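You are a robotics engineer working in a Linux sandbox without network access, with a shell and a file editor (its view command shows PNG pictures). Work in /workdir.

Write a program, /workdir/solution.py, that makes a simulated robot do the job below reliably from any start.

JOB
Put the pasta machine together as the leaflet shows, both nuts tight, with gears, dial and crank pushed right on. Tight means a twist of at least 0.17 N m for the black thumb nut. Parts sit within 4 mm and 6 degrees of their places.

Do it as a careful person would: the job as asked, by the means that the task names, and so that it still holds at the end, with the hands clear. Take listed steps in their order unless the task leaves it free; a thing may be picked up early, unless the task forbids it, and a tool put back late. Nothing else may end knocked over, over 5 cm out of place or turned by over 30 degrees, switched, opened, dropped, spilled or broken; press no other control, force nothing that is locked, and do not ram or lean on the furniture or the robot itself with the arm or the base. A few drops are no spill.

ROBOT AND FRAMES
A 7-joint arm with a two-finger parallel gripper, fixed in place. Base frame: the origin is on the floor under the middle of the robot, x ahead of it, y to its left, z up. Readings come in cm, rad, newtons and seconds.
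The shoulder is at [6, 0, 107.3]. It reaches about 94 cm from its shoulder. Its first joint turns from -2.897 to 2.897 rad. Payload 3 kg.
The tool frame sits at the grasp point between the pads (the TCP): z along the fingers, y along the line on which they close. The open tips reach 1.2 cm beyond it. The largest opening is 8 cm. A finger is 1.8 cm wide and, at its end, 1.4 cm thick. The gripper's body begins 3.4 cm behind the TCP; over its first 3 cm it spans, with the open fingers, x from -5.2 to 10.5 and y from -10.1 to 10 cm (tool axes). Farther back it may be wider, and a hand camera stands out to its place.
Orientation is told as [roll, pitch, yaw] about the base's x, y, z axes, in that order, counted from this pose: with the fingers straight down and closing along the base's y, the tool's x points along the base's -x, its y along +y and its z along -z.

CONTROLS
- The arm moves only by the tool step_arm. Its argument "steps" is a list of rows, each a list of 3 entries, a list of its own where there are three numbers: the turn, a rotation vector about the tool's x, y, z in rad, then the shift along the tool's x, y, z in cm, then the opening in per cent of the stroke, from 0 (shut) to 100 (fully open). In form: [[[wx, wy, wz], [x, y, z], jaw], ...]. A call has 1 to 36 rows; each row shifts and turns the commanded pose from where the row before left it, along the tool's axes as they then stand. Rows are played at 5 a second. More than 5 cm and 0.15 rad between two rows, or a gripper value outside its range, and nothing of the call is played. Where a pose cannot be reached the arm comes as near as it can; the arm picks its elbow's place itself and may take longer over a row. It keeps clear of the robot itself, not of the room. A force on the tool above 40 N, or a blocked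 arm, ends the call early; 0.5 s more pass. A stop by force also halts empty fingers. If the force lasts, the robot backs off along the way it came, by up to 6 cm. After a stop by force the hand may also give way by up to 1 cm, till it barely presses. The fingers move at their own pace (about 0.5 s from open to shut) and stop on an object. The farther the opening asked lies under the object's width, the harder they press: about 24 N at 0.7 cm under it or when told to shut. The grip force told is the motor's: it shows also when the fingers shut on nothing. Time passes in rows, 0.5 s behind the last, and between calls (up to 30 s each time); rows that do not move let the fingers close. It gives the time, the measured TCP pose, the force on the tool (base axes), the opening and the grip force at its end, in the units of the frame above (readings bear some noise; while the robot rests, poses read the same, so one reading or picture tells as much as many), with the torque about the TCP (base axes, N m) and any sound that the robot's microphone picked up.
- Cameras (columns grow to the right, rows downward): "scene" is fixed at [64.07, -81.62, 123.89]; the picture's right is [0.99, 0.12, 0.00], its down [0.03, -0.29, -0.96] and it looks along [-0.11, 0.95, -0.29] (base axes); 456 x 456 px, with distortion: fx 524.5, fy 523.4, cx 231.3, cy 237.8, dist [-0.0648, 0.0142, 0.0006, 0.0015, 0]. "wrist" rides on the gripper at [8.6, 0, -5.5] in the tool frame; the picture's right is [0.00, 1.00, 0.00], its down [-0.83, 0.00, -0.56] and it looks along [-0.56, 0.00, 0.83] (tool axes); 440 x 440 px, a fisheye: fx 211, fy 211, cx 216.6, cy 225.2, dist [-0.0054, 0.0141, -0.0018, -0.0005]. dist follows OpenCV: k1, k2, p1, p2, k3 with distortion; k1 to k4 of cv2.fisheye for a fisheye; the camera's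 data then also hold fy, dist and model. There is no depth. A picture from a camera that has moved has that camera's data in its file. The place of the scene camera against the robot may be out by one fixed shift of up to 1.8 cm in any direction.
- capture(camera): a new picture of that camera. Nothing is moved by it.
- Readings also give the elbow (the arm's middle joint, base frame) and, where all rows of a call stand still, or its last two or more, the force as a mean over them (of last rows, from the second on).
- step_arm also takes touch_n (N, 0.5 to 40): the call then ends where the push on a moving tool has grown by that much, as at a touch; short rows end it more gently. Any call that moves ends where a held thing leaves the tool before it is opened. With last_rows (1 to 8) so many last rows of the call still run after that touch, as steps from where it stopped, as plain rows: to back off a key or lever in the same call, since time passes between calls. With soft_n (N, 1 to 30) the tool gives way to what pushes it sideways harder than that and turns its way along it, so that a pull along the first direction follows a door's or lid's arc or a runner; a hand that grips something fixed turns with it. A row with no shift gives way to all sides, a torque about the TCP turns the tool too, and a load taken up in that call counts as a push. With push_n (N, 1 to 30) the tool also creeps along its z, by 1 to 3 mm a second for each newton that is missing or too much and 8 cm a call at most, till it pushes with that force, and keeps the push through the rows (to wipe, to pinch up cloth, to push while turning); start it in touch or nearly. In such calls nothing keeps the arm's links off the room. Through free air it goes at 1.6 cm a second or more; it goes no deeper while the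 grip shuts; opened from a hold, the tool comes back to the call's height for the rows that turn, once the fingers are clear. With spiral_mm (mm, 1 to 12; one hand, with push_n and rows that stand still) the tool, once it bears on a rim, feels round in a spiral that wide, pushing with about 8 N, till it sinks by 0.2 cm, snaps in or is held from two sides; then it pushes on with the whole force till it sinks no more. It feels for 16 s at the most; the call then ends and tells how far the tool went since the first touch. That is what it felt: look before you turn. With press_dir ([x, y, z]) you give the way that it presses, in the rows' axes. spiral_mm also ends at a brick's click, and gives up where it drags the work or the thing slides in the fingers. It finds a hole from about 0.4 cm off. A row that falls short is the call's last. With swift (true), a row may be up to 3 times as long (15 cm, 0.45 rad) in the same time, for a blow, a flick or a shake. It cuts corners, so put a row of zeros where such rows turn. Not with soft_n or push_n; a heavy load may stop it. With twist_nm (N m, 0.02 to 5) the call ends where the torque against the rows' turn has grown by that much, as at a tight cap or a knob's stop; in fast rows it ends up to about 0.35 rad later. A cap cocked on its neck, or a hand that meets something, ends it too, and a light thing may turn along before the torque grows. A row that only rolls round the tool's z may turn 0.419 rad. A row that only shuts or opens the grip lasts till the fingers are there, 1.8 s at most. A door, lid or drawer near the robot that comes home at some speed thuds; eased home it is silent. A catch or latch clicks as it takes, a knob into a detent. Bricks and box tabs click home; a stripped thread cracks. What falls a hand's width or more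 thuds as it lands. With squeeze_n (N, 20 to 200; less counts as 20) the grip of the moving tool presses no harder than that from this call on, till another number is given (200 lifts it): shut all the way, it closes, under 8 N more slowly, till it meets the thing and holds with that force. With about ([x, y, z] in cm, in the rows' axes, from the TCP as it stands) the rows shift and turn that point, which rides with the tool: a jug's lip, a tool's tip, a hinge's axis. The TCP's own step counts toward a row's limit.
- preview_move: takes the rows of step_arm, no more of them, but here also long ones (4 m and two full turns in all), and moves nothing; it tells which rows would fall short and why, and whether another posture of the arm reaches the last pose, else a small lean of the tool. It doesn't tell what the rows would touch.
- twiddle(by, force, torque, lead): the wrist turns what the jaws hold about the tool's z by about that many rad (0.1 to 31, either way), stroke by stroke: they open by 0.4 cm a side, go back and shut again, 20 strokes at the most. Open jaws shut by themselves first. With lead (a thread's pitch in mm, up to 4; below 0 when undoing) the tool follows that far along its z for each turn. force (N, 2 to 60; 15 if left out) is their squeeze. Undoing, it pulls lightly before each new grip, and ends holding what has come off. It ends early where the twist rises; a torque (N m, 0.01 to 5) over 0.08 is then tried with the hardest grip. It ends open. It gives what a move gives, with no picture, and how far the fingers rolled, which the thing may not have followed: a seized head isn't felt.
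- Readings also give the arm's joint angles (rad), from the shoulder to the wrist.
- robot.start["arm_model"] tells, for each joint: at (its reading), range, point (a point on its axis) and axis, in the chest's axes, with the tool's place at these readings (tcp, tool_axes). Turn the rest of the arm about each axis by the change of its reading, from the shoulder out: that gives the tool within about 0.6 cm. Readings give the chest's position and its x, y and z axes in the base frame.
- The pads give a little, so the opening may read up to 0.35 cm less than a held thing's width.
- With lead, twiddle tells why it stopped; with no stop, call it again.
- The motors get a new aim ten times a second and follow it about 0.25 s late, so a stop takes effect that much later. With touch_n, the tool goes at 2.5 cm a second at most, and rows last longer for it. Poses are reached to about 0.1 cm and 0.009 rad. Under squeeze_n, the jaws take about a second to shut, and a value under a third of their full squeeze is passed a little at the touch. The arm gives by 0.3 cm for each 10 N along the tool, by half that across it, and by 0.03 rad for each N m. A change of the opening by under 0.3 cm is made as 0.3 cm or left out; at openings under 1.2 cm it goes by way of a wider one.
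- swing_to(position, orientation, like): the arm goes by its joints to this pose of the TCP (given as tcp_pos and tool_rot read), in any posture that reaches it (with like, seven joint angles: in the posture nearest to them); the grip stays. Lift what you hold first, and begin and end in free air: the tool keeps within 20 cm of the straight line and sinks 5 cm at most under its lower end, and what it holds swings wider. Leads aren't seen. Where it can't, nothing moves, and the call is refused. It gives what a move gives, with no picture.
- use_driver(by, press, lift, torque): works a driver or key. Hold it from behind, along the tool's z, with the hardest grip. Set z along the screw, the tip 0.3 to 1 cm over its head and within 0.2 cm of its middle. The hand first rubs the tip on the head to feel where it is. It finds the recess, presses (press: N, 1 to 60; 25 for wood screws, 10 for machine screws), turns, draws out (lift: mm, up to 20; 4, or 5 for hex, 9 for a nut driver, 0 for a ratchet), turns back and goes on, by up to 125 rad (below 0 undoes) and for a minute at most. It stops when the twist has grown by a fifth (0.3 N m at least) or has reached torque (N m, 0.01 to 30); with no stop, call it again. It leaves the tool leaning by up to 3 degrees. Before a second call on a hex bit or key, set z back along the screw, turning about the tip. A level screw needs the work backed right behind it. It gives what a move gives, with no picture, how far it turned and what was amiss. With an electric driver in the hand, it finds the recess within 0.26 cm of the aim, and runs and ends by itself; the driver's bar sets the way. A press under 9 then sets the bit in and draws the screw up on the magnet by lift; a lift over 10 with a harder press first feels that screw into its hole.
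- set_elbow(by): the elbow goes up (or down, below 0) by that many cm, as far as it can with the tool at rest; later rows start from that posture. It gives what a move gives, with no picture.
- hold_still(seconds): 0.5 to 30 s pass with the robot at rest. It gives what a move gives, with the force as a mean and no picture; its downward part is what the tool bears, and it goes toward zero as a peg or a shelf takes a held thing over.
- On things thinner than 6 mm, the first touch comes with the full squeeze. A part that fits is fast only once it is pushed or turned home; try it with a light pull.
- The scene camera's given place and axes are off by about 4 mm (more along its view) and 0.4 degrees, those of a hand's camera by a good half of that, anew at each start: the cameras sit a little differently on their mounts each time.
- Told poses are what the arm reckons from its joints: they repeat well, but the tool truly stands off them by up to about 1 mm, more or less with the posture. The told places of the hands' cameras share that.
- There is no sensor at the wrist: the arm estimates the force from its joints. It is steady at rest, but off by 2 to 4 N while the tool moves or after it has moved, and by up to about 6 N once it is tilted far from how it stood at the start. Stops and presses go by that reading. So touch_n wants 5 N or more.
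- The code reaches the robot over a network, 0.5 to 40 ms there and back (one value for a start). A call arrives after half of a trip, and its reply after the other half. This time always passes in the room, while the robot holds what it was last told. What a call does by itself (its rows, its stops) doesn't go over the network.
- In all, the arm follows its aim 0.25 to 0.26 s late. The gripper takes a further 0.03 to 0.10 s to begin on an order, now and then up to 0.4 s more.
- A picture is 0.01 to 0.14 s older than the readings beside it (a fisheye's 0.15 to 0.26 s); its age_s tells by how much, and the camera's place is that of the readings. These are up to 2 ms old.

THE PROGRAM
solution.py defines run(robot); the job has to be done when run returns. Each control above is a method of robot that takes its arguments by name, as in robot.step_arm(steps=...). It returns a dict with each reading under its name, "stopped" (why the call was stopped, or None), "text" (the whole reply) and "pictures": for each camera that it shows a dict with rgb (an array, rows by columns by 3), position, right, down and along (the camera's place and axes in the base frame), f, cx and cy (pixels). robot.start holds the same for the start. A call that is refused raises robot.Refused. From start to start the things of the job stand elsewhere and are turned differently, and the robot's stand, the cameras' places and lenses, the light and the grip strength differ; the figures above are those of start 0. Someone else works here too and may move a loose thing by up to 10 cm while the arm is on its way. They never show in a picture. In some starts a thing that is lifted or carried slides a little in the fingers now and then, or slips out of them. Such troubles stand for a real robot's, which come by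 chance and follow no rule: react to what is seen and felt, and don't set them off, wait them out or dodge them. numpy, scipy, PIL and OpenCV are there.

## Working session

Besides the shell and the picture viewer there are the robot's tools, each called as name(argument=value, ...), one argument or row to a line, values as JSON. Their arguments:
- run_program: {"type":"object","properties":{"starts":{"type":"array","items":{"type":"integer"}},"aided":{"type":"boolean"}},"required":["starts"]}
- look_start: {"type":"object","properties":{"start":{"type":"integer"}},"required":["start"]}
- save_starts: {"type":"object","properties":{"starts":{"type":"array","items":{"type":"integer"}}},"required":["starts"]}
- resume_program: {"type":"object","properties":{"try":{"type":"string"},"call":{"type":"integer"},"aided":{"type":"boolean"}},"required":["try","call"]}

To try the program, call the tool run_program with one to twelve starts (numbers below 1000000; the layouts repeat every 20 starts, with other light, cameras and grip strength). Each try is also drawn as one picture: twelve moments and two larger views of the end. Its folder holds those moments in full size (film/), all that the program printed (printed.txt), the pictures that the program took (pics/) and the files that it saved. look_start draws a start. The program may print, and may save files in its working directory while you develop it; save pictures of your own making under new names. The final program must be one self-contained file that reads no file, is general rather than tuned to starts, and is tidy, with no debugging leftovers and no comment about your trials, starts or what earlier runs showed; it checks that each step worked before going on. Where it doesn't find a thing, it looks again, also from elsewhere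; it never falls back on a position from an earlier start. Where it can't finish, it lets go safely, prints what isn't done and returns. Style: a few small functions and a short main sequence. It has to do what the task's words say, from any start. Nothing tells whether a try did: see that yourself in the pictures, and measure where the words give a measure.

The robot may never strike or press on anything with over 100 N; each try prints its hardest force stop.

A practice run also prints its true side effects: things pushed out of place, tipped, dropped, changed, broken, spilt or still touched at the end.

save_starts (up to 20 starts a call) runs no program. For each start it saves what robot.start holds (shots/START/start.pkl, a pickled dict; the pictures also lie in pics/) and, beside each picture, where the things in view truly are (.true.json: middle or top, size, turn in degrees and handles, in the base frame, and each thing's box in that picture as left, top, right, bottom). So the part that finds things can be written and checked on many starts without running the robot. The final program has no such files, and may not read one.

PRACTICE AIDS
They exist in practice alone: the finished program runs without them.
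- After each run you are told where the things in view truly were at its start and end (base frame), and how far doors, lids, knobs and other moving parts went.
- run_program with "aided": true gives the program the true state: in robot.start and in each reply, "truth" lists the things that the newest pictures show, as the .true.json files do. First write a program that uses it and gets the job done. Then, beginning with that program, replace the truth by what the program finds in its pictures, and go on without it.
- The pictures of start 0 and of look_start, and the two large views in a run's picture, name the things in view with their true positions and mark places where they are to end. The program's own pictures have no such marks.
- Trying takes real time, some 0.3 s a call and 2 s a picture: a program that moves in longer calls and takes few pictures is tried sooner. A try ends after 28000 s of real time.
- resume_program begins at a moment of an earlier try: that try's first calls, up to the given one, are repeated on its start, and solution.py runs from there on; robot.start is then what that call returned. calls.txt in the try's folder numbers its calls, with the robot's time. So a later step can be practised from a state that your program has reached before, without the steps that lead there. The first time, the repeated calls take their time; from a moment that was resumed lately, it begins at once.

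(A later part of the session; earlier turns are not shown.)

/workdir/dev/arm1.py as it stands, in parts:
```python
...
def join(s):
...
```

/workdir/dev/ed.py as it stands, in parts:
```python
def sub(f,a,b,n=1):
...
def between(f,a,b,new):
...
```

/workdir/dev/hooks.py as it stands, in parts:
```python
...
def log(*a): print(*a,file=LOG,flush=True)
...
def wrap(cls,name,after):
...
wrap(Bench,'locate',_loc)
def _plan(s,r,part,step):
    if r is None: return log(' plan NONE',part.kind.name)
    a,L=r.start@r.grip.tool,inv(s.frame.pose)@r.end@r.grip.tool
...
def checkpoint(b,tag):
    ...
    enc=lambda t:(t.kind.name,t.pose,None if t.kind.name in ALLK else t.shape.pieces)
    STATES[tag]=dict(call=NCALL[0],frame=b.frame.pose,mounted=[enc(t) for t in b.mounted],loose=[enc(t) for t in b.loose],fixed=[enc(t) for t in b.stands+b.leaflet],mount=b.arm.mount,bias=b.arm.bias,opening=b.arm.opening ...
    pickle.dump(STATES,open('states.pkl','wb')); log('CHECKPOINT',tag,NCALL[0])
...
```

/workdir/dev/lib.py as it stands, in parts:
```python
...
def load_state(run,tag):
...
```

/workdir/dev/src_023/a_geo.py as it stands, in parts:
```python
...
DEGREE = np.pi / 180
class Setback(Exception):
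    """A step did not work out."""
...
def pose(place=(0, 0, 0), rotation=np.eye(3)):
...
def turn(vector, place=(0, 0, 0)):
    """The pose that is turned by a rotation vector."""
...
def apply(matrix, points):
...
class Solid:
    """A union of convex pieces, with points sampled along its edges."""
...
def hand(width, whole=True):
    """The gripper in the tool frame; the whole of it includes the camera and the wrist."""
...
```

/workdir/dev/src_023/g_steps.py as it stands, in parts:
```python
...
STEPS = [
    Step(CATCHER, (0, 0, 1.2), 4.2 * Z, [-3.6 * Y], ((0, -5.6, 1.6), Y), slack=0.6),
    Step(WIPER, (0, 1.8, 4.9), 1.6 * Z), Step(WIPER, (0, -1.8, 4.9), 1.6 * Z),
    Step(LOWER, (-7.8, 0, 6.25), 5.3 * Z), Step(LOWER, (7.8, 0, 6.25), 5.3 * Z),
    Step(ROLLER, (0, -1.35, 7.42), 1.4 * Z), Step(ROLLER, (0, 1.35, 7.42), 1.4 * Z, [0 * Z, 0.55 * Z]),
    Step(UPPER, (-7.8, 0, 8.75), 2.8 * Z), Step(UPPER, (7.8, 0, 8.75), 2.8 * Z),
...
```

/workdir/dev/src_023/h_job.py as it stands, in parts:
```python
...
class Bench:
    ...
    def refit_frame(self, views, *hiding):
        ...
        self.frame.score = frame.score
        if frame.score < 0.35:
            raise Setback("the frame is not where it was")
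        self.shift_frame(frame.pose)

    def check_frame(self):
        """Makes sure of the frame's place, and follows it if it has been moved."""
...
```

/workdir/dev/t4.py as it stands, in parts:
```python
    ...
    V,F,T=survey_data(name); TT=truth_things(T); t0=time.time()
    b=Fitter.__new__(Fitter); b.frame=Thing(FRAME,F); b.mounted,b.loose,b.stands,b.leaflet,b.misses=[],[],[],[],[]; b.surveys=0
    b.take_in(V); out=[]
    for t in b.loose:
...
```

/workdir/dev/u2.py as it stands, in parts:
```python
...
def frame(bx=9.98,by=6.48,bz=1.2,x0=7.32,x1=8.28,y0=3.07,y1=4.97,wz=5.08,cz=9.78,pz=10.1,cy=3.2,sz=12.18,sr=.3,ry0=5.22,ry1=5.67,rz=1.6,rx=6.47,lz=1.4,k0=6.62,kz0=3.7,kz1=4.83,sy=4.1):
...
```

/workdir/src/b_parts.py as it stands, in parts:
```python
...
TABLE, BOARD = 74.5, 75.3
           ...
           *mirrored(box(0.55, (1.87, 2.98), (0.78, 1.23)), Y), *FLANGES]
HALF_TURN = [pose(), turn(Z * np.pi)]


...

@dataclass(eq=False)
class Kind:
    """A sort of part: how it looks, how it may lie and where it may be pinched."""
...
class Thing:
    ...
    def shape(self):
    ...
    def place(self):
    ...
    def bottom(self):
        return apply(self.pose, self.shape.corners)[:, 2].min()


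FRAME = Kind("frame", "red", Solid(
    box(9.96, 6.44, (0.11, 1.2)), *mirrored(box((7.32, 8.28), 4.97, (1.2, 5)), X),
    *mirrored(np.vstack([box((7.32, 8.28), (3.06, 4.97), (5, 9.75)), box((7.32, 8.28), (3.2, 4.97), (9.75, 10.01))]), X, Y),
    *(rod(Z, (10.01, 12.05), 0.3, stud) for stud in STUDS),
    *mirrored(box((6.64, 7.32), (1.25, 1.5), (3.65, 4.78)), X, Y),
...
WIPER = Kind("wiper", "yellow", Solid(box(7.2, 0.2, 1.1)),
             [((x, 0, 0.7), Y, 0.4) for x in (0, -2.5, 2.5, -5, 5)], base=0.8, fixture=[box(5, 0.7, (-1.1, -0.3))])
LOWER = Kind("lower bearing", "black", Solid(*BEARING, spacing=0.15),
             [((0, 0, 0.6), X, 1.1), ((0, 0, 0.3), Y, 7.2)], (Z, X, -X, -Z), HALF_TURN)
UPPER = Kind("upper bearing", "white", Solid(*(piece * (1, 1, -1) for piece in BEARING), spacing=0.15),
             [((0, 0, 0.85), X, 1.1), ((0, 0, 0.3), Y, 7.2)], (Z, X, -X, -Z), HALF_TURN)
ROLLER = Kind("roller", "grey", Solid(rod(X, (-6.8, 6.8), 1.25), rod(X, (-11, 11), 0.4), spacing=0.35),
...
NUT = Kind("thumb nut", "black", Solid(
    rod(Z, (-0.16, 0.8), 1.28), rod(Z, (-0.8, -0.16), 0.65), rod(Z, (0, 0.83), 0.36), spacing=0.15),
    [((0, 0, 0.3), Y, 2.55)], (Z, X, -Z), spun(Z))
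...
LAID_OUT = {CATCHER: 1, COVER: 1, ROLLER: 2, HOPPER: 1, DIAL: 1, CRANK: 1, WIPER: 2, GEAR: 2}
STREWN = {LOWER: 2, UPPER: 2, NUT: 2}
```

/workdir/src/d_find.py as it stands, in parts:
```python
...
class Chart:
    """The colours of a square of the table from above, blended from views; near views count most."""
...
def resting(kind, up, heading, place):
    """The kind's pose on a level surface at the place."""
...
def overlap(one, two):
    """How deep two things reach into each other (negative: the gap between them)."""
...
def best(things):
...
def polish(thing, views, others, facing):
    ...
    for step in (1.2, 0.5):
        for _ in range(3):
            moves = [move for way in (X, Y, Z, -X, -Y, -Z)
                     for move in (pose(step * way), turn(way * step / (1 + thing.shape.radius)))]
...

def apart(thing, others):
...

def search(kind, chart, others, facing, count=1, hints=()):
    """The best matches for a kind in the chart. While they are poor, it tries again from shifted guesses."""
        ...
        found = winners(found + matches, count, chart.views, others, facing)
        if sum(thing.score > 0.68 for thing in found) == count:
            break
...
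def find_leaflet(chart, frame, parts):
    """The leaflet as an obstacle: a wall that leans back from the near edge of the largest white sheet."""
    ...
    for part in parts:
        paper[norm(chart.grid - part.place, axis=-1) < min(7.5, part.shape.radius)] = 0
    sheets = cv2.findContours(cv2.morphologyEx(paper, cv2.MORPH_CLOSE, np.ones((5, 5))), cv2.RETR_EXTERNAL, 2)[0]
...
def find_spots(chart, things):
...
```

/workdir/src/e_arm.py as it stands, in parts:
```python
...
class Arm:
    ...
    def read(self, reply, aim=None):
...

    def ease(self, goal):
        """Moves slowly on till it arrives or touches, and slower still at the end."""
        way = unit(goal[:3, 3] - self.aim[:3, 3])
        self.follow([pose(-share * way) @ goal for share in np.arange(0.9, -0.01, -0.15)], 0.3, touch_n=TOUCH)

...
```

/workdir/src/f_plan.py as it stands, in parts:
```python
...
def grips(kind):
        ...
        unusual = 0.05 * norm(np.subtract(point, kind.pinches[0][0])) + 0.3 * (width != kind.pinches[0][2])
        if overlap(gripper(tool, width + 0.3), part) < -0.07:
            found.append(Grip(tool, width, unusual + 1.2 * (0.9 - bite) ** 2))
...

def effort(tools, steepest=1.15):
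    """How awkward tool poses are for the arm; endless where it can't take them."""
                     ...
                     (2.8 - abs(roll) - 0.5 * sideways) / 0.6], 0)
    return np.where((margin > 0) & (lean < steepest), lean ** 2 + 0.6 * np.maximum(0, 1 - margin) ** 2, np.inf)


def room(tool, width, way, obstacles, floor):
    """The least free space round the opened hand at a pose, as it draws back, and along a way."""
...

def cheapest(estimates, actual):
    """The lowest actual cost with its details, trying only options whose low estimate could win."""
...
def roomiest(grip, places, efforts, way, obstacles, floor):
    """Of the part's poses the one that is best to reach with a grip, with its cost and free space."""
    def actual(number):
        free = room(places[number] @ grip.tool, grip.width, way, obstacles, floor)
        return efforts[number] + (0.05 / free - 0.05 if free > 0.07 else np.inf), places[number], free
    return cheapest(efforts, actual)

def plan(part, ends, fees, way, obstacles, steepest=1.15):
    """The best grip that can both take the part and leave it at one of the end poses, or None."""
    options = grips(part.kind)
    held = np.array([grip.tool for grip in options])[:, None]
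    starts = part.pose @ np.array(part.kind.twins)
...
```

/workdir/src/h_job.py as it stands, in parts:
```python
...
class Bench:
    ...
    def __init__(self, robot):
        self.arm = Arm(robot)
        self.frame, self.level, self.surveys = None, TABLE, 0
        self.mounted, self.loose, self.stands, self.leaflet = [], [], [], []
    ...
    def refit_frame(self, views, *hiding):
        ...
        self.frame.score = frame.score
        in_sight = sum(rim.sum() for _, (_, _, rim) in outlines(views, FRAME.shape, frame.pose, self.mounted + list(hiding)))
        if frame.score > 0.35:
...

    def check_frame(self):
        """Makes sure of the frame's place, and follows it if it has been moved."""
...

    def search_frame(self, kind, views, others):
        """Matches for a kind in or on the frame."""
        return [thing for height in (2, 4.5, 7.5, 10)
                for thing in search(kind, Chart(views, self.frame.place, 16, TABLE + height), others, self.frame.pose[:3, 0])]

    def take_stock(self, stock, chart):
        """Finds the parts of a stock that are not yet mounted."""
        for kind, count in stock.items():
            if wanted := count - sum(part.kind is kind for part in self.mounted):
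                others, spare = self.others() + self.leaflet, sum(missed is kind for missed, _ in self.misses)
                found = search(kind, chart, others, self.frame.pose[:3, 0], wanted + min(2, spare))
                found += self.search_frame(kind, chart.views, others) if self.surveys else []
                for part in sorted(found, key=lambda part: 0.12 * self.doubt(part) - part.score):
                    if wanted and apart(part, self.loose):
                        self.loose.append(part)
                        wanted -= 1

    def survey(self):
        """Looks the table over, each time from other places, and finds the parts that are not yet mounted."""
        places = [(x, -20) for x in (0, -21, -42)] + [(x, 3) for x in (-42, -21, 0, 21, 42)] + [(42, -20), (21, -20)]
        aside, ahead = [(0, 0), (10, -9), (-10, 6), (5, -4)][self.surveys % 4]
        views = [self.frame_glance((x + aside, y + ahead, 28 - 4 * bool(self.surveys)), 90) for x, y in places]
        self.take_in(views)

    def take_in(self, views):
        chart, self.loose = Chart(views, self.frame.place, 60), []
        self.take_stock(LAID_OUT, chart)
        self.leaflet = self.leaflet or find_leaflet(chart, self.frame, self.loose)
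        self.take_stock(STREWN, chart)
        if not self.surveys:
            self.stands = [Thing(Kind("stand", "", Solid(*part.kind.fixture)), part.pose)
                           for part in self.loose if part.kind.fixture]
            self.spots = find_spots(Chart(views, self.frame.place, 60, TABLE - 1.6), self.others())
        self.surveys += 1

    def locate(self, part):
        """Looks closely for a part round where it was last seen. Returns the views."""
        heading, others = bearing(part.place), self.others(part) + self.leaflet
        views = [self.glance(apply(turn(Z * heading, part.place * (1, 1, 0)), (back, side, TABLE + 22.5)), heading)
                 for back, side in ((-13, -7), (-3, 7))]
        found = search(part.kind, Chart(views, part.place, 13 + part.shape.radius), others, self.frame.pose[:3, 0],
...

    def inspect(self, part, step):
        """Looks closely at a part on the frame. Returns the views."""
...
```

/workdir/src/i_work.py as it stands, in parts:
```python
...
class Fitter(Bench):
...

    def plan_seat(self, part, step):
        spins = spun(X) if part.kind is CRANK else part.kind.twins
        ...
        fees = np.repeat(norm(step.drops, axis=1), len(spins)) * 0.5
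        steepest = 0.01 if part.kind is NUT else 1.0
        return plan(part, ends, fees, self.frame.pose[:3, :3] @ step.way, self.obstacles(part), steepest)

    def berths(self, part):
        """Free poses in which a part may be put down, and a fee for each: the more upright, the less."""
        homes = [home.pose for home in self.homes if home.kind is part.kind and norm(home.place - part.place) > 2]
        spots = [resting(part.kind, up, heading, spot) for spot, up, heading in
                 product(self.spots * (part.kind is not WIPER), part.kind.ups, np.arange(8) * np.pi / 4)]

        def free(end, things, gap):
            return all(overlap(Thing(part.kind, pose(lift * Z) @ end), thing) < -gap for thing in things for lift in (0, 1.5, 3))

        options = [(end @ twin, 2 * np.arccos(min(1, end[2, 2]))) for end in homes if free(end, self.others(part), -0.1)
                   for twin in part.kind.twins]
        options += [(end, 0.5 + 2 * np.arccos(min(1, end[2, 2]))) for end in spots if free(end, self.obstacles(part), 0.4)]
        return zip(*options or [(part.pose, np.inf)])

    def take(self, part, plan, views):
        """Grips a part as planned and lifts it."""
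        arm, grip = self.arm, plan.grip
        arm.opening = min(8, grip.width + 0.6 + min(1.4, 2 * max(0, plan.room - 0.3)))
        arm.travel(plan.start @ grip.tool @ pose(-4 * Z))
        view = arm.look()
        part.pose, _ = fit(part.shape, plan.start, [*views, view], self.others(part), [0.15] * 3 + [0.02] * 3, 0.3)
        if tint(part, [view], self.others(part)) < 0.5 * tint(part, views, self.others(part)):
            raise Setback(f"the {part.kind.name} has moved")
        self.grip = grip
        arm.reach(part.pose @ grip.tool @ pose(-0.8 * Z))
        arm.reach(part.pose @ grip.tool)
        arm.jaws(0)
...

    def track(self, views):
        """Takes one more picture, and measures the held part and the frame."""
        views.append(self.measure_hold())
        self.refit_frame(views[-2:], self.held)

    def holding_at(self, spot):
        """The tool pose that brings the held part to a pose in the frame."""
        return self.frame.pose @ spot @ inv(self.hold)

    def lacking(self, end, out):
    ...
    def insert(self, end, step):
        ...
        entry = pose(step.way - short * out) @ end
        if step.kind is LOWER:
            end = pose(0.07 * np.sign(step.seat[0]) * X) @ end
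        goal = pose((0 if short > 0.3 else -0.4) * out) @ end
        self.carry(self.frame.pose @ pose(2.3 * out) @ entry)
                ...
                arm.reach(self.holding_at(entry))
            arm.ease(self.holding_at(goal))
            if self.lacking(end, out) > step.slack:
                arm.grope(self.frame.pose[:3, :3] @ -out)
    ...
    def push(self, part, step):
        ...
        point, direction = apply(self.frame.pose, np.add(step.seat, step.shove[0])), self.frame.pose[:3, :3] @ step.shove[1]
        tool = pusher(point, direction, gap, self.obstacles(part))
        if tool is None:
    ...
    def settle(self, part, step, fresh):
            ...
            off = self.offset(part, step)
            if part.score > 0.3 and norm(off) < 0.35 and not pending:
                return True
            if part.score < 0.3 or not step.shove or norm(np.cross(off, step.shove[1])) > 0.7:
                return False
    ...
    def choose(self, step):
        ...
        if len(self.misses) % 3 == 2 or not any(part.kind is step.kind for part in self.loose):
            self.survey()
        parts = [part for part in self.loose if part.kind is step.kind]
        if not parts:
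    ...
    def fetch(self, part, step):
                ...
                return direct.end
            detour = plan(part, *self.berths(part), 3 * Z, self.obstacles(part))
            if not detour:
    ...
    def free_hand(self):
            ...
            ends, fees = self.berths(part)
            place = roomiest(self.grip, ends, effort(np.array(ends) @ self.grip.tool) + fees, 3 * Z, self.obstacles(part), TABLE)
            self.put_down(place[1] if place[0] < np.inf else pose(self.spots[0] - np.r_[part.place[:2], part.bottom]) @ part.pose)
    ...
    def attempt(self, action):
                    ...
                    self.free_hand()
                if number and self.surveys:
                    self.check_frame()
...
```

```bash
cd /workdir; for f in $(grep -l "left the tool" runs/*/log.txt runs/*/printed.txt 2>/dev/null | grep log); do echo "== $f"; grep -B3 -m3 "^   [0-9].*left the tool" $f | sed 's/ q \[.*//; s/stopped in row/stop/; s/the held thing left.*measured one/LEFT/' | cut -c1-120; done; ls runs/*/log.txt | wc -l; for f in runs/0{1[1-9],2}*/log.txt; do echo -n "$(basename $(dirname $f)):$(grep -c '^ plan\|^plan' $f)/$(grep -c 'has moved' $f) "; done
```

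```text
== runs/018_start22/log.txt
   253 t568 3 8 [13.07 71.18 77.99] F [-1.  -1.2  2.1] w 3.11 0.0 
   254 t569 5  [13.08 71.19 78.03] F [-0.5 -1.2  2.6] w 1.02 28.2 
   255 t571 6 25 [13.07 71.25 81.02] F [-0.6 -0.9 -0.8] w 1.02 28.3 
   256 t574 31  [28.88 59.87 92.42] F [ 0.  -1.5  0.7] w 0.0 21.1 stop 12: the held thing left the tool; the commanded p
== runs/020_start22/log.txt
   329 t940 3 8 [57.76 -5.21 76.6 ] F [-1.6 -0.6  4.2] w 3.2 0.0 
   330 t942 5  [57.77 -5.21 76.6 ] F [-1.2 -0.2  4.6] w 2.41 28.3 
   331 t944 5 25 [57.75 -5.21 79.54] F [ 0.2 -0.9  0. ] w 2.41 28.3 
   332 t946 33  [56.78  5.1  91.1 ] F [ 0.1 -0.9  1.8] w 0.0 21.9 stop 9: the held thing left the tool; the commanded po
== runs/021_start22/log.txt
   374 t801 3 8 [54.8   4.4  77.83] F [-0.4 -0.3  0.9] w 2.48 0.1 
   375 t803 5  [54.8   4.4  77.83] F [-0.8 -0.3  1. ] w 1.46 28.1 
   376 t805 5 25 [54.82  4.44 80.76] F [-0.9 -1.4 -1.9] w 1.46 28.2 
   377 t807 21  [54.69 10.74 94.79] F [ 0.4 -1.   1. ] w 0.0 22.5 stop 9: the held thing left the tool; the commanded po
== runs/026_start45/log.txt
   130 t320 3 8 [27.66 40.65 77.39] F [-0.5  0.8  0.8] w 3.07 0.0 
   131 t322 5  [27.66 40.65 77.39] F [-0.5  0.7  0.7] w 1.06 28.9 
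   132 t324 6 25 [27.6  40.68 80.42] F [-1.3  0.1 -1.3] w 1.06 29.0 
   133 t326 27  [30.22 41.17 91.74] F [-0.7  0.6  0.1] w 0.0 22.8 stop 7: the held thing left the tool; the commanded po
--
   157 t380 6 8 [13.72 55.11 78.22] F [-0.3  1.2  1.1] w 3.12 0.0 
   158 t381 3 8 [13.71 55.1  77.37] F [-1.3  0.9  0.7] w 3.12 0.0 
   159 t383 5  [13.71 55.1  77.39] F [-1.2  1.1  1.1] w 1.06 29.1 
   160 t384 6 25 [13.72 55.13 79.83] F [ 0.1  0.8 -0.9] w 0.0 22.4 stop 4: the held thing left the tool; the commanded p
--
   711 t1586 5  [62.17  9.21 77.52] F [ 1.8 -0.2  1.9] w 1.49 29.1 
   712 t1588 6 25 [62.16  9.27 80.49] F [ 1.6 -0.9 -0.9] w 1.49 29.2 
   713 t1592 16  [57.3  20.72 93.54] F [ 2.2 -1.5 -0.7] w 1.49 28.7 
   714 t1594 14 8 [57.32 20.72 90.15] F [ 1.7 -0.2  0.7] w 0.0 20.2 stop 4: the held thing left the tool; the commanded 
40
011_start23:1/0 012_start23:1/0 013_start23:0/0 014_start23:5/0 015_start23:1/0 016_start23:0/0 017_start23:1/0 018_start22:9/0 018_start24:4/0 019_start22:1/0 020_start22:39/0 020_start25:0/10 021_start22:10/0 022_start22:10/0 023_start25:29/2 023_start30:20/0 023_start41:14/1 023_start56:26/0 024_start41:1/0 025_start41:3/0 026_start26:10/1 026_start28:61/1 026_start31:38/0 026_start39:38/1 026_start45:62/0 026_start61:55/1 
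```

```bash
cd /workdir; show(){ awk "/^STEP $2 /{f=1} f{print}" runs/$1/log.txt | sed -n $3p | sed 's/ q \[.*//; s/stopped in row/stop/; s/the force on the tool changed by as much.*/touch/' | cut -c1-150; }; show 026_start28 3 35,62;  show 026_start28 3 75,105 | grep -v "^   .* [0-9]*  \["; ls runs/026_start28
```

```text
   151 t360 25 8 [38.78 43.14 82.57] F [-0.6  0.4  1.8] w 1.07 43.4 stop 18: touch
 lacking 1.08
   152 t364 3 spiral [38.71 43.11 82.57] F [ 0.5 -0.3  0.2] w 1.07 42.9 stop 3: it sank and bears again, or is held from two sides; 
 lacking 1.08
 lacking 1.08
   153 t367 8 25 [38.68 43.08 87.81] F [ 0.7 -1.2 -1.1] w 1.07 43.3 
 track lower bearing [-7.86 -0.08 12.58] [ 0.4 -0.1  0.3] hold [0.03 0.04 0.81] frame [45.65 39.43 74.52] sc 0.85 0.78
   155 t369 4 8 [38.76 43.18 86.81] F [ 1.3 -0.5 -0.2] w 1.07 42.7 
 track lower bearing [-7.85  0.06 11.55] [ 0.2  0.1 -0.1] hold [0.03 0.04 0.8 ] frame [45.65 39.43 74.52] sc 0.83 0.78
   157 t370 3 8 [38.77 43.08 86.77] F [ 1.6 -0.7 -0.2] w 1.07 43.1 
   158 t374 24 8 [38.76 43.15 82.56] F [ 0.8 -1.2  1.1] w 1.07 43.1 stop 17: touch
 lacking 1.05
   159 t380 3 spiral [38.73 43.08 82.59] F [ 0.7 -0.7  2. ] w 1.07 42.9 stop 3: it sank and bears again, or is held from two sides; 
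 lacking 1.08
 lacking 1.08
   160 t383 8 25 [38.71 43.06 87.77] F [-0.2 -1.  -0.6] w 1.07 43.1 
 track lower bearing [-7.84 -0.12 12.52] [ 0.3 -0.1 -0.4] hold [0.03 0.04 0.8 ] frame [45.67 39.45 74.52] sc 0.84 0.84
   162 t385 4 8 [38.8  43.08 86.84] F [ 0.1 -1.1  0.1] w 1.07 43.1 
 track lower bearing [-7.76 -0.05 11.59] [ 0.3 -0.1 -0.3] hold [0.03 0.04 0.81] frame [45.68 39.45 74.52] sc 0.83 0.82
   164 t387 3 8 [38.8  43.09 86.85] F [ 0.2 -1.2  0.1] w 1.07 42.9 
   165 t391 25 8 [38.75 43.13 82.6 ] F [ 0.  -0.8  1.3] w 1.07 43.2 stop 17: touch
 lacking 1.10
   166 t396 3 spiral [38.75 43.02 82.56] F [0.5 0.1 1.7] w 1.07 43.5 stop 3: it sank and bears again, or is held from two sides; 
 lacking 1.06
 lacking 1.06
   167 t400 8 25 [38.82 43.02 87.82] F [ 0.5 -0.4 -1.8] w 1.07 43.0 
 SETBACK the lower bearing does not go in
   168 t405 24  [25.62 78.8  91.8 ] F [-0.8 -0.7 -0.1] w 1.07 43.0 
 locate lower bearing [27.1  59.24 76.61] sc 0.76 tilt 0.0
 plan NONE lower bearing
   186 t453 12 8 [26.96 59.21 81.11] F [-0.1 -0.8 -0.1] w 7.96 0.0 
   188 t456 6 8 [26.95 59.2  77.96] F [-0.1  0.  -0.7] w 7.96 0.2 
   189 t457 3 8 [26.94 59.16 77.18] F [-0.7  0.5 -0.2] w 7.96 0.0 
   191 t460 5 25 [26.99 59.19 80.19] F [-0.3 -0.3 -0.2] w 7.18 42.7 
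   193 t474 15 8 [48.54 21.56 79.21] F [-0.4 -1.4  1.5] w 7.18 42.1 
   195 t475 4 8 [48.52 21.58 77.82] F [-0.3 -1.4  0.5] w 7.18 43.0 
   196 t478 12 8 [48.58 21.59 76.46] F [ 1.2 -0.6  1.7] w 7.18 42.6 stop 10: touch
   198 t482 7 8 [48.53 21.54 80.42] F [-0.2 -0.5  0.5] w 7.88 0.2 
 put_down [48.66 21.61 75.73] up [0. 0. 1.]
 locate lower bearing [48.57 21.64 75.78] sc 0.91 tilt 0.0
 plan lower bearing w 1.1 tcp in part [-0.   0.   0.9] picktilt 0 room 1.00 lean [ 0. -0.] cam [-0.  1.] end [-7.8  -0.    6.25]
   204 t502 13 8 [48.45 21.64 80.64] F [0.1 0.2 0.7] w 3.11 0.1 
   206 t505 6 8 [48.49 21.64 77.39] F [ 0.3 -0.1  1.6] w 3.11 0.0 
   207 t506 3 8 [48.46 21.63 76.67] F [ 0.1 -0.6  0.8] w 3.11 0.1 
   209 t510 5 25 [48.48 21.61 79.59] F [-0.6 -0.6 -1.1] w 1.04 43.0 
   211 t519 5 8 [38.7  43.15 89.2 ] F [ 0.4 -0.3 -0.1] w 1.04 43.0 
 track lower bearing [-7.87 -0.07 13.82] [ 0.2 -0.1  0.1] hold [-0.03  0.02  0.9 ] frame [45.65 39.33 74.52] sc 0.78 0.85
   213 t521 5 8 [38.77 43.2  86.9 ] F [ 0.1  0.1 -0.5] w 1.04 42.0 
calls.txt
film
film.png
log.txt
pics
printed.txt
sheet0.jpg
sheet1.jpg
sheet2.jpg
sheet3.jpg
sheet4.jpg
solution.py
states.pkl
views.pkl
```

```bash
cd /workdir; python3 - <<'P'
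exec(open('/workdir/dev/ed.py').read())
sub('b_parts.py','''HALF_TURN = [pose(), turn(Z * np.pi)]
''','''END_PINCHES = [((x, 0, 0.3), Y, 7.2) for x in (0, -0.4, 0.4)]
HALF_TURN = [pose(), turn(Z * np.pi)]
''')
sub('b_parts.py',"((0, 0, 0.6), X, 1.1), ((0, 0, 0.3), Y, 7.2)]","((0, 0, 0.6), X, 1.1), *END_PINCHES]")
sub('b_parts.py',"((0, 0, 0.85), X, 1.1), ((0, 0, 0.3), Y, 7.2)]","((0, 0, 0.85), X, 1.1), *END_PINCHES]")
sub('b_parts.py','''        return apply(self.pose, self.shape.corners)[:, 2].min()
''','''        return apply(self.pose, self.shape.corners)[:, 2].min()

    @property
    def tilt(self):
        """How far it is from upright."""
        return np.arccos(min(1, max((self.pose @ twin)[2, 2] for twin in self.kind.twins)))
''')
between('f_plan.py','def room','def cheapest','''def headroom(tools, width, floor):
    """How far the opened hand stays over the floor with its fingers, and over the boards with the rest."""
    corners = hand(round(width + 0.6, 1)).corners
    heights = tools[..., 2, :3] @ corners.T + tools[..., 2, 3:]
    return (heights - np.where(corners[:, 2] > -1, floor - 0.1, BOARD)).min(-1)


def room(tool, width, way, obstacles, floor):
    """The least free space round the opened hand at a pose, as it draws back, and along a way."""
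    least = min(1, headroom(tool, width, floor))
    near = [other for other in obstacles if norm(other.place - tool[:3, 3]) < other.shape.radius + 18]
    for shift, other in product((0 * Z, -1.5 * tool[:3, 2], way / 2, way, -4 * tool[:3, 2]), near):
        if least > TIGHT:
            least = min(least, -overlap(gripper(pose(shift) @ tool, width + 0.6), other))
    return least


''')
sub('f_plan.py','''@dataclass(eq=False)
class Grip:''','''TIGHT = 0.07    # the least free space that the hand may have


@dataclass(eq=False)
class Grip:''')
s=open('src/f_plan.py').read().replace("free > 0.07","free > TIGHT").replace("part) < -0.07","part) < -TIGHT"); open('src/f_plan.py','w').write(s)
between('f_plan.py','    held = np.array([grip.tool','    def actual(number):\n        grip','''    starts, ends, floor = part.pose @ np.array(part.kind.twins), np.array(ends), min(BOARD, part.bottom)
    held = np.array([grip.tool for grip in options])[:, None]
    under_start, under_end = (np.array([headroom(places @ grip.tool, grip.width, height) for grip in options])
                              for places, height in ((starts, floor), (ends, TABLE)))
    taking = np.where(under_start > TIGHT, effort(starts @ held) + 0.4 * (under_start + floor < BOARD + 0.1), np.inf)
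    leaving = np.where(under_end > TIGHT, effort(ends @ held, steepest) + fees, np.inf)

''')
sub('f_plan.py',"def plan(part, ends, fees, way, obstacles, steepest=1.15):","def plan(part, ends, fees, way, obstacles):")
sub('f_plan.py',"effort(ends @ held, steepest)","effort(ends @ held)")
sub('f_plan.py',"def effort(tools, steepest=1.15):","def effort(tools):")
sub('f_plan.py',"(lean < steepest)","(lean < 1.15)")
sub('i_work.py','''        steepest = 0.01 if part.kind is NUT else 1.0
''','')
sub('i_work.py',"self.obstacles(part), steepest)","self.obstacles(part))")
between('i_work.py','    def berths','    def take','''    def berths(self, part):
        """Free poses in which a part may be put down, and a fee for each: the more upright, the less."""
        def free(place, things, gap):
            return all(overlap(Thing(part.kind, pose(lift * Z) @ place.pose), thing) < -gap
                       for thing in things for lift in (0, 1.5, 3))

        homes = [home for home in self.homes if home.kind is part.kind and home.tilt < 0.3 and norm(home.place - part.place) > 2]
        spots = [Thing(part.kind, resting(part.kind, up, heading, spot)) for spot, up, heading in
                 product(self.spots * (part.kind is not WIPER), part.kind.ups, np.arange(8) * np.pi / 4)]
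        options = [(home.pose @ twin, 0.0) for home in homes if free(home, self.others(part), -0.1) for twin in part.kind.twins]
        options += [(spot.pose, 0.5 + 2 * spot.tilt) for spot in spots if free(spot, self.obstacles(part), 0.4)]
        return map(np.array, zip(*options or [(part.pose, np.inf)]))

    def plan_detour(self, part, step):
        """A plan to put a part down where it can be taken to be mounted, or at least to be set upright."""
        (ends, fees), obstacles, tried = self.berths(part), self.obstacles(part), []
        while len(tried) < 40 and (detour := plan(part, ends, fees, 3 * Z, obstacles)):
            moved = Thing(part.kind, detour.end)
            if self.plan_seat(moved, step, obstacles) or moved.tilt > 0.5 and plan(
                    moved, ends, np.where(fees < 1.5, 0, np.inf), 3 * Z, obstacles):
                return detour
            fees[(ends == detour.end).all((1, 2))] = np.inf
            tried.append(detour)
        return tried[len(self.homes) % len(tried)] if tried else None

''')
sub('i_work.py',"def plan_seat(self, part, step):","def plan_seat(self, part, step, obstacles=None):")
sub('i_work.py',"@ step.way, self.obstacles(part))","@ step.way, obstacles or self.obstacles(part))")
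sub('i_work.py',"detour = plan(part, *self.berths(part), 3 * Z, self.obstacles(part))","detour = self.plan_detour(part, step)")
sub('i_work.py',"effort(np.array(ends) @ self.grip.tool)","effort(ends @ self.grip.tool)")
# checks
between('h_job.py','        in_sight = ','    def check_frame','''        if frame.score < 0.35:
            raise Setback("the frame is not where it was")
        self.shift_frame(frame.pose)

''')
between('i_work.py','    def track','    def holding_at','''    def track(self, views):
        """Takes one more picture, and measures the held part and the frame, which the part may come to hide."""
        views.append(self.measure_hold())
        if self.held.score < 0.33:
            raise Setback(f"the {self.held.kind.name} does not sit in the fingers as it should")
        with suppress(*[Setback] * (len(views) > 1)):
            self.refit_frame(views[-2:], self.held)

''')
sub('i_work.py',"part.score > 0.3 and norm(off)","part.score > 0.42 and norm(off)")
sub('i_work.py',"if part.score < 0.3 or not step.shove","if part.score < 0.42 or not step.shove")
sub('i_work.py','''        if step.kind is LOWER:
            end = pose(0.07 * np.sign(step.seat[0]) * X) @ end
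''','')
sub('i_work.py','''        for _ in range(3):
            views = []''','''        for number in range(3):
            views = []''')
sub('i_work.py','''            arm.ease(self.holding_at(goal))
''','''            aside = pose(step.aside * (0.1 + 0.06 * number))
            arm.ease(self.holding_at(aside @ goal), [self.holding_at(aside @ pose(-2.5 * out) @ entry)] * (step.kind is LOWER))
''')
sub('e_arm.py','''    def ease(self, goal):''','''    def ease(self, goal, via=()):''')
sub('e_arm.py','''self.follow([pose(-share * way) @ goal for share in np.arange(0.9, -0.01, -0.15)], 0.3''','''self.follow([*via, *(pose(-share * way) @ goal for share in np.arange(0.9, -0.01, -0.15))], 0.3''')
sub('i_work.py',"step.aside * (0.1","X * np.sign(step.seat[0]) * (step.kind is LOWER) * (0.1")
# finding
sub('d_find.py',"< min(7.5, part.shape.radius)] = 0","< part.shape.radius + 1.5] = 0")
sub('d_find.py',"def search(kind, chart, others, facing, count=1, hints=()):","def search(kind, chart, others, facing, count=1, hints=(), enough=1):")
sub('d_find.py',"for thing in found) == count:","for thing in found) >= enough:")
between('h_job.py','    def search_frame','    def inspect','''    def search_frame(self, kind, views, others):
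        """Good matches for a kind in or on the frame."""
        charts = [Chart(views, self.frame.place, 16, TABLE + height) for height in (2, 4.5, 7.5, 10)]
        return [thing for chart in charts for thing in search(kind, chart, others, self.frame.pose[:3, 0], enough=0)
                if thing.score > 0.55]

    def tour(self):
        """Looks the table over, each time from other places. Returns the chart."""
        places = [(x, -20) for x in (0, -21, -42)] + [(x, 3) for x in (-42, -21, 0, 21, 42)] + [(42, -20), (21, -20)]
        aside, ahead = [(0, 0), (10, -9), (-10, 6), (5, -4)][self.tours % 4]
        views = [self.frame_glance((x + aside, y + ahead, 28 - 4 * bool(self.tours)), 90) for x, y in places]
        self.tours += 1
        return Chart(views, self.frame.place, 60)

    def take_stock(self, chart):
        """Finds all the parts, the leaflet and the bare places in a chart."""
        self.loose, self.leaflet = [], []
        for stock in (LAID_OUT, STREWN):
            for kind, count in stock.items():
                self.loose += search(kind, chart, self.others() + self.leaflet, self.frame.pose[:3, 0], count, enough=count)
            self.leaflet = self.leaflet or find_leaflet(chart, self.frame, self.loose)
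        self.stands = [Thing(Kind("stand", "", Solid(*part.kind.fixture)), part.pose) for part in self.loose if part.kind.fixture]
        self.spots = find_spots(Chart(chart.views, self.frame.place, 60, TABLE - 1.6), self.others())

    def survey(self):
        self.take_stock(self.tour())

    def seek(self, kind):
        """Looks anew for the loose parts of a kind; places where they were reached for in vain count less."""
        chart, self.loose = self.tour(), [part for part in self.loose if part.kind is not kind]
        wanted = {**LAID_OUT, **STREWN}[kind] - sum(part.kind is kind for part in self.mounted)
        others = self.others() + self.leaflet * (kind in STREWN)
        found = search(kind, chart, others, self.frame.pose[:3, 0], wanted + bool(self.misses), enough=wanted)
        if sum(part.score > 0.6 and not self.doubt(part) for part in found) < wanted:
            found += self.search_frame(kind, chart.views, others)
        for part in sorted(found, key=lambda part: 0.12 * self.doubt(part) - part.score):
            if wanted and apart(part, self.loose):
                self.loose.append(part)
                wanted -= 1

    def locate(self, part):
        """Looks closely for a part round where it was last seen. Returns the views."""
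        heading, others = bearing(part.place), self.others(part) + self.leaflet * (part.kind in STREWN)
        views = [self.glance(apply(turn(Z * heading, part.place * (1, 1, 0)), (back, side, TABLE + 22.5)), heading)
                 for back, side in ((-13, -7), (-3, 7))]
        found = search(part.kind, Chart(views, part.place, 13 + part.shape.radius), others, self.frame.pose[:3, 0],
                       hints=[part.pose])
        if norm(part.place[:2] - self.frame.place[:2]) < 16 and not any(thing.score > 0.6 for thing in found):
            found += self.search_frame(part.kind, views, others)
        if not found or best(found).score < 0.45:
            self.loose.remove(part)
            raise Setback(f"the {part.kind.name} is not where it was")
        part.pose, part.score = best(found).pose, best(found).score
        return views

''')
sub('h_job.py',"self.level, self.surveys =","self.level, self.tours =")
sub('i_work.py',"            self.survey()\n        parts","            self.seek(step.kind)\n        parts")
sub('i_work.py',"number and self.surveys","number and self.tours")
H='/workdir/dev/hooks.py'
s=open(H).read().replace("surveys=b.surveys","surveys=b.tours").replace("b.surveys=","b.tours=").replace("def _plan(s,r,part,step):\n","def _plan(s,r,part,step,o=None):\n    if o: return\n")
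s+='''
wrap(Bench,'seek',lambda s,r,kind:log(' seek',[(t.place,round(float(t.score),2)) for t in s.loose if t.kind is kind]))
def _det(s,r,part,step):
    if r is None: return log(' detour NONE')
    lean=lambda T:np.degrees(np.arccos(min(1,-T[2,2])))
    log(' detour w',r.grip.width,'tilt %.0f->%.0f lean %.0f->%.0f'%(np.degrees(part.tilt),np.degrees(Thing(part.kind,r.end).tilt),lean(r.start@r.grip.tool),lean(r.end@r.grip.tool)),r.end[:3,3])
wrap(Fitter,'plan_detour',_det)
'''
open(H,'w').write(s)
s=open('dev/t4.py').read().replace("b.take_in(V)","b.take_stock(Chart(V,F[:3,3],60))").replace("b.surveys","b.tours"); open('dev/t4.py','w').write(s)
P
cat > dev/t15.py <<'P'
exec(open('/workdir/dev/lib.py').read())
lean=lambda T:np.degrees(np.arccos(min(1,-T[2,2])))
def chain(b,p,step):
    out=[]; t0=time.time()
    for _ in range(4):
        if r:=b.plan_seat(p,step): out.append('SEAT w%.1f %.0f>%.0f'%(r.grip.width,lean(r.start@r.grip.tool),lean(r.end@r.grip.tool))); break
        r=b.plan_detour(p,step)
        if not r: out.append('NONE'); break
        out.append('w%.1f %.0f>%.0f t%.0f'%(r.grip.width,lean(r.start@r.grip.tool),lean(r.end@r.grip.tool),np.degrees(Thing(p.kind,r.end).tilt))); b.homes.append(Thing(p.kind,p.pose)); p.pose=r.end
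    return ' | '.join(out)+' %.0fs'%(time.time()-t0)
if __name__=='__main__':
  for run,tag in (('026_start28',11),('026_start39',11),('026_start61',11),('026_start31',4)):
    b=load_state('runs/'+run,tag); step=STEPS[tag]; p=[t for t in b.loose if t.kind is step.kind][0]; place=np.r_[p.place[:2],TABLE]; H=list(b.homes)
    for h in range(0,360,90):
        b.homes=list(H); p.pose=resting(p.kind,X,h*DEGREE+.3,place); print(run,h,chain(b,p,step),flush=True)
    b.homes=list(H); p.pose=resting(p.kind,-Z,.3,place); print(run,'upside',chain(b,p,step),flush=True)
P
python3 dev/t15.py
```

```text
026_start28 0 SEAT w2.5 30>60 0s
026_start28 90 SEAT w2.5 45>45 1s
026_start28 180 SEAT w2.5 45>45 1s
026_start28 270 SEAT w2.5 45>45 1s
026_start28 upside w2.5 0>0 t180 | w2.5 0>0 t180 | w2.5 0>0 t180 | w2.5 0>0 t180 77s
026_start39 0 SEAT w2.5 30>60 1s
026_start39 90 SEAT w2.5 45>45 1s
026_start39 180 SEAT w2.5 45>45 1s
026_start39 270 SEAT w2.5 30>60 0s
026_start39 upside w2.5 0>0 t180 | w2.5 0>0 t180 | w2.5 0>0 t180 | w2.5 0>0 t180 86s
026_start61 0 SEAT w2.5 45>45 1s
026_start61 90 SEAT w2.5 45>45 1s
026_start61 180 w2.5 0>0 t90 | SEAT w2.5 30>60 2s
026_start61 270 w2.5 0>0 t90 | SEAT w2.5 30>60 1s
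026_start61 upside w2.5 0>0 t180 | w2.5 0>0 t180 | w2.5 0>0 t180 | w2.5 0>0 t180 105s
026_start31 0 w7.2 0>0 t90 | w7.2 0>0 t90 | w7.2 0>0 t90 | w7.2 0>0 t90 169s
Still running in the background as job /tmp/bash_jobs.1000/c2a437285d79 (pid 7524).
```

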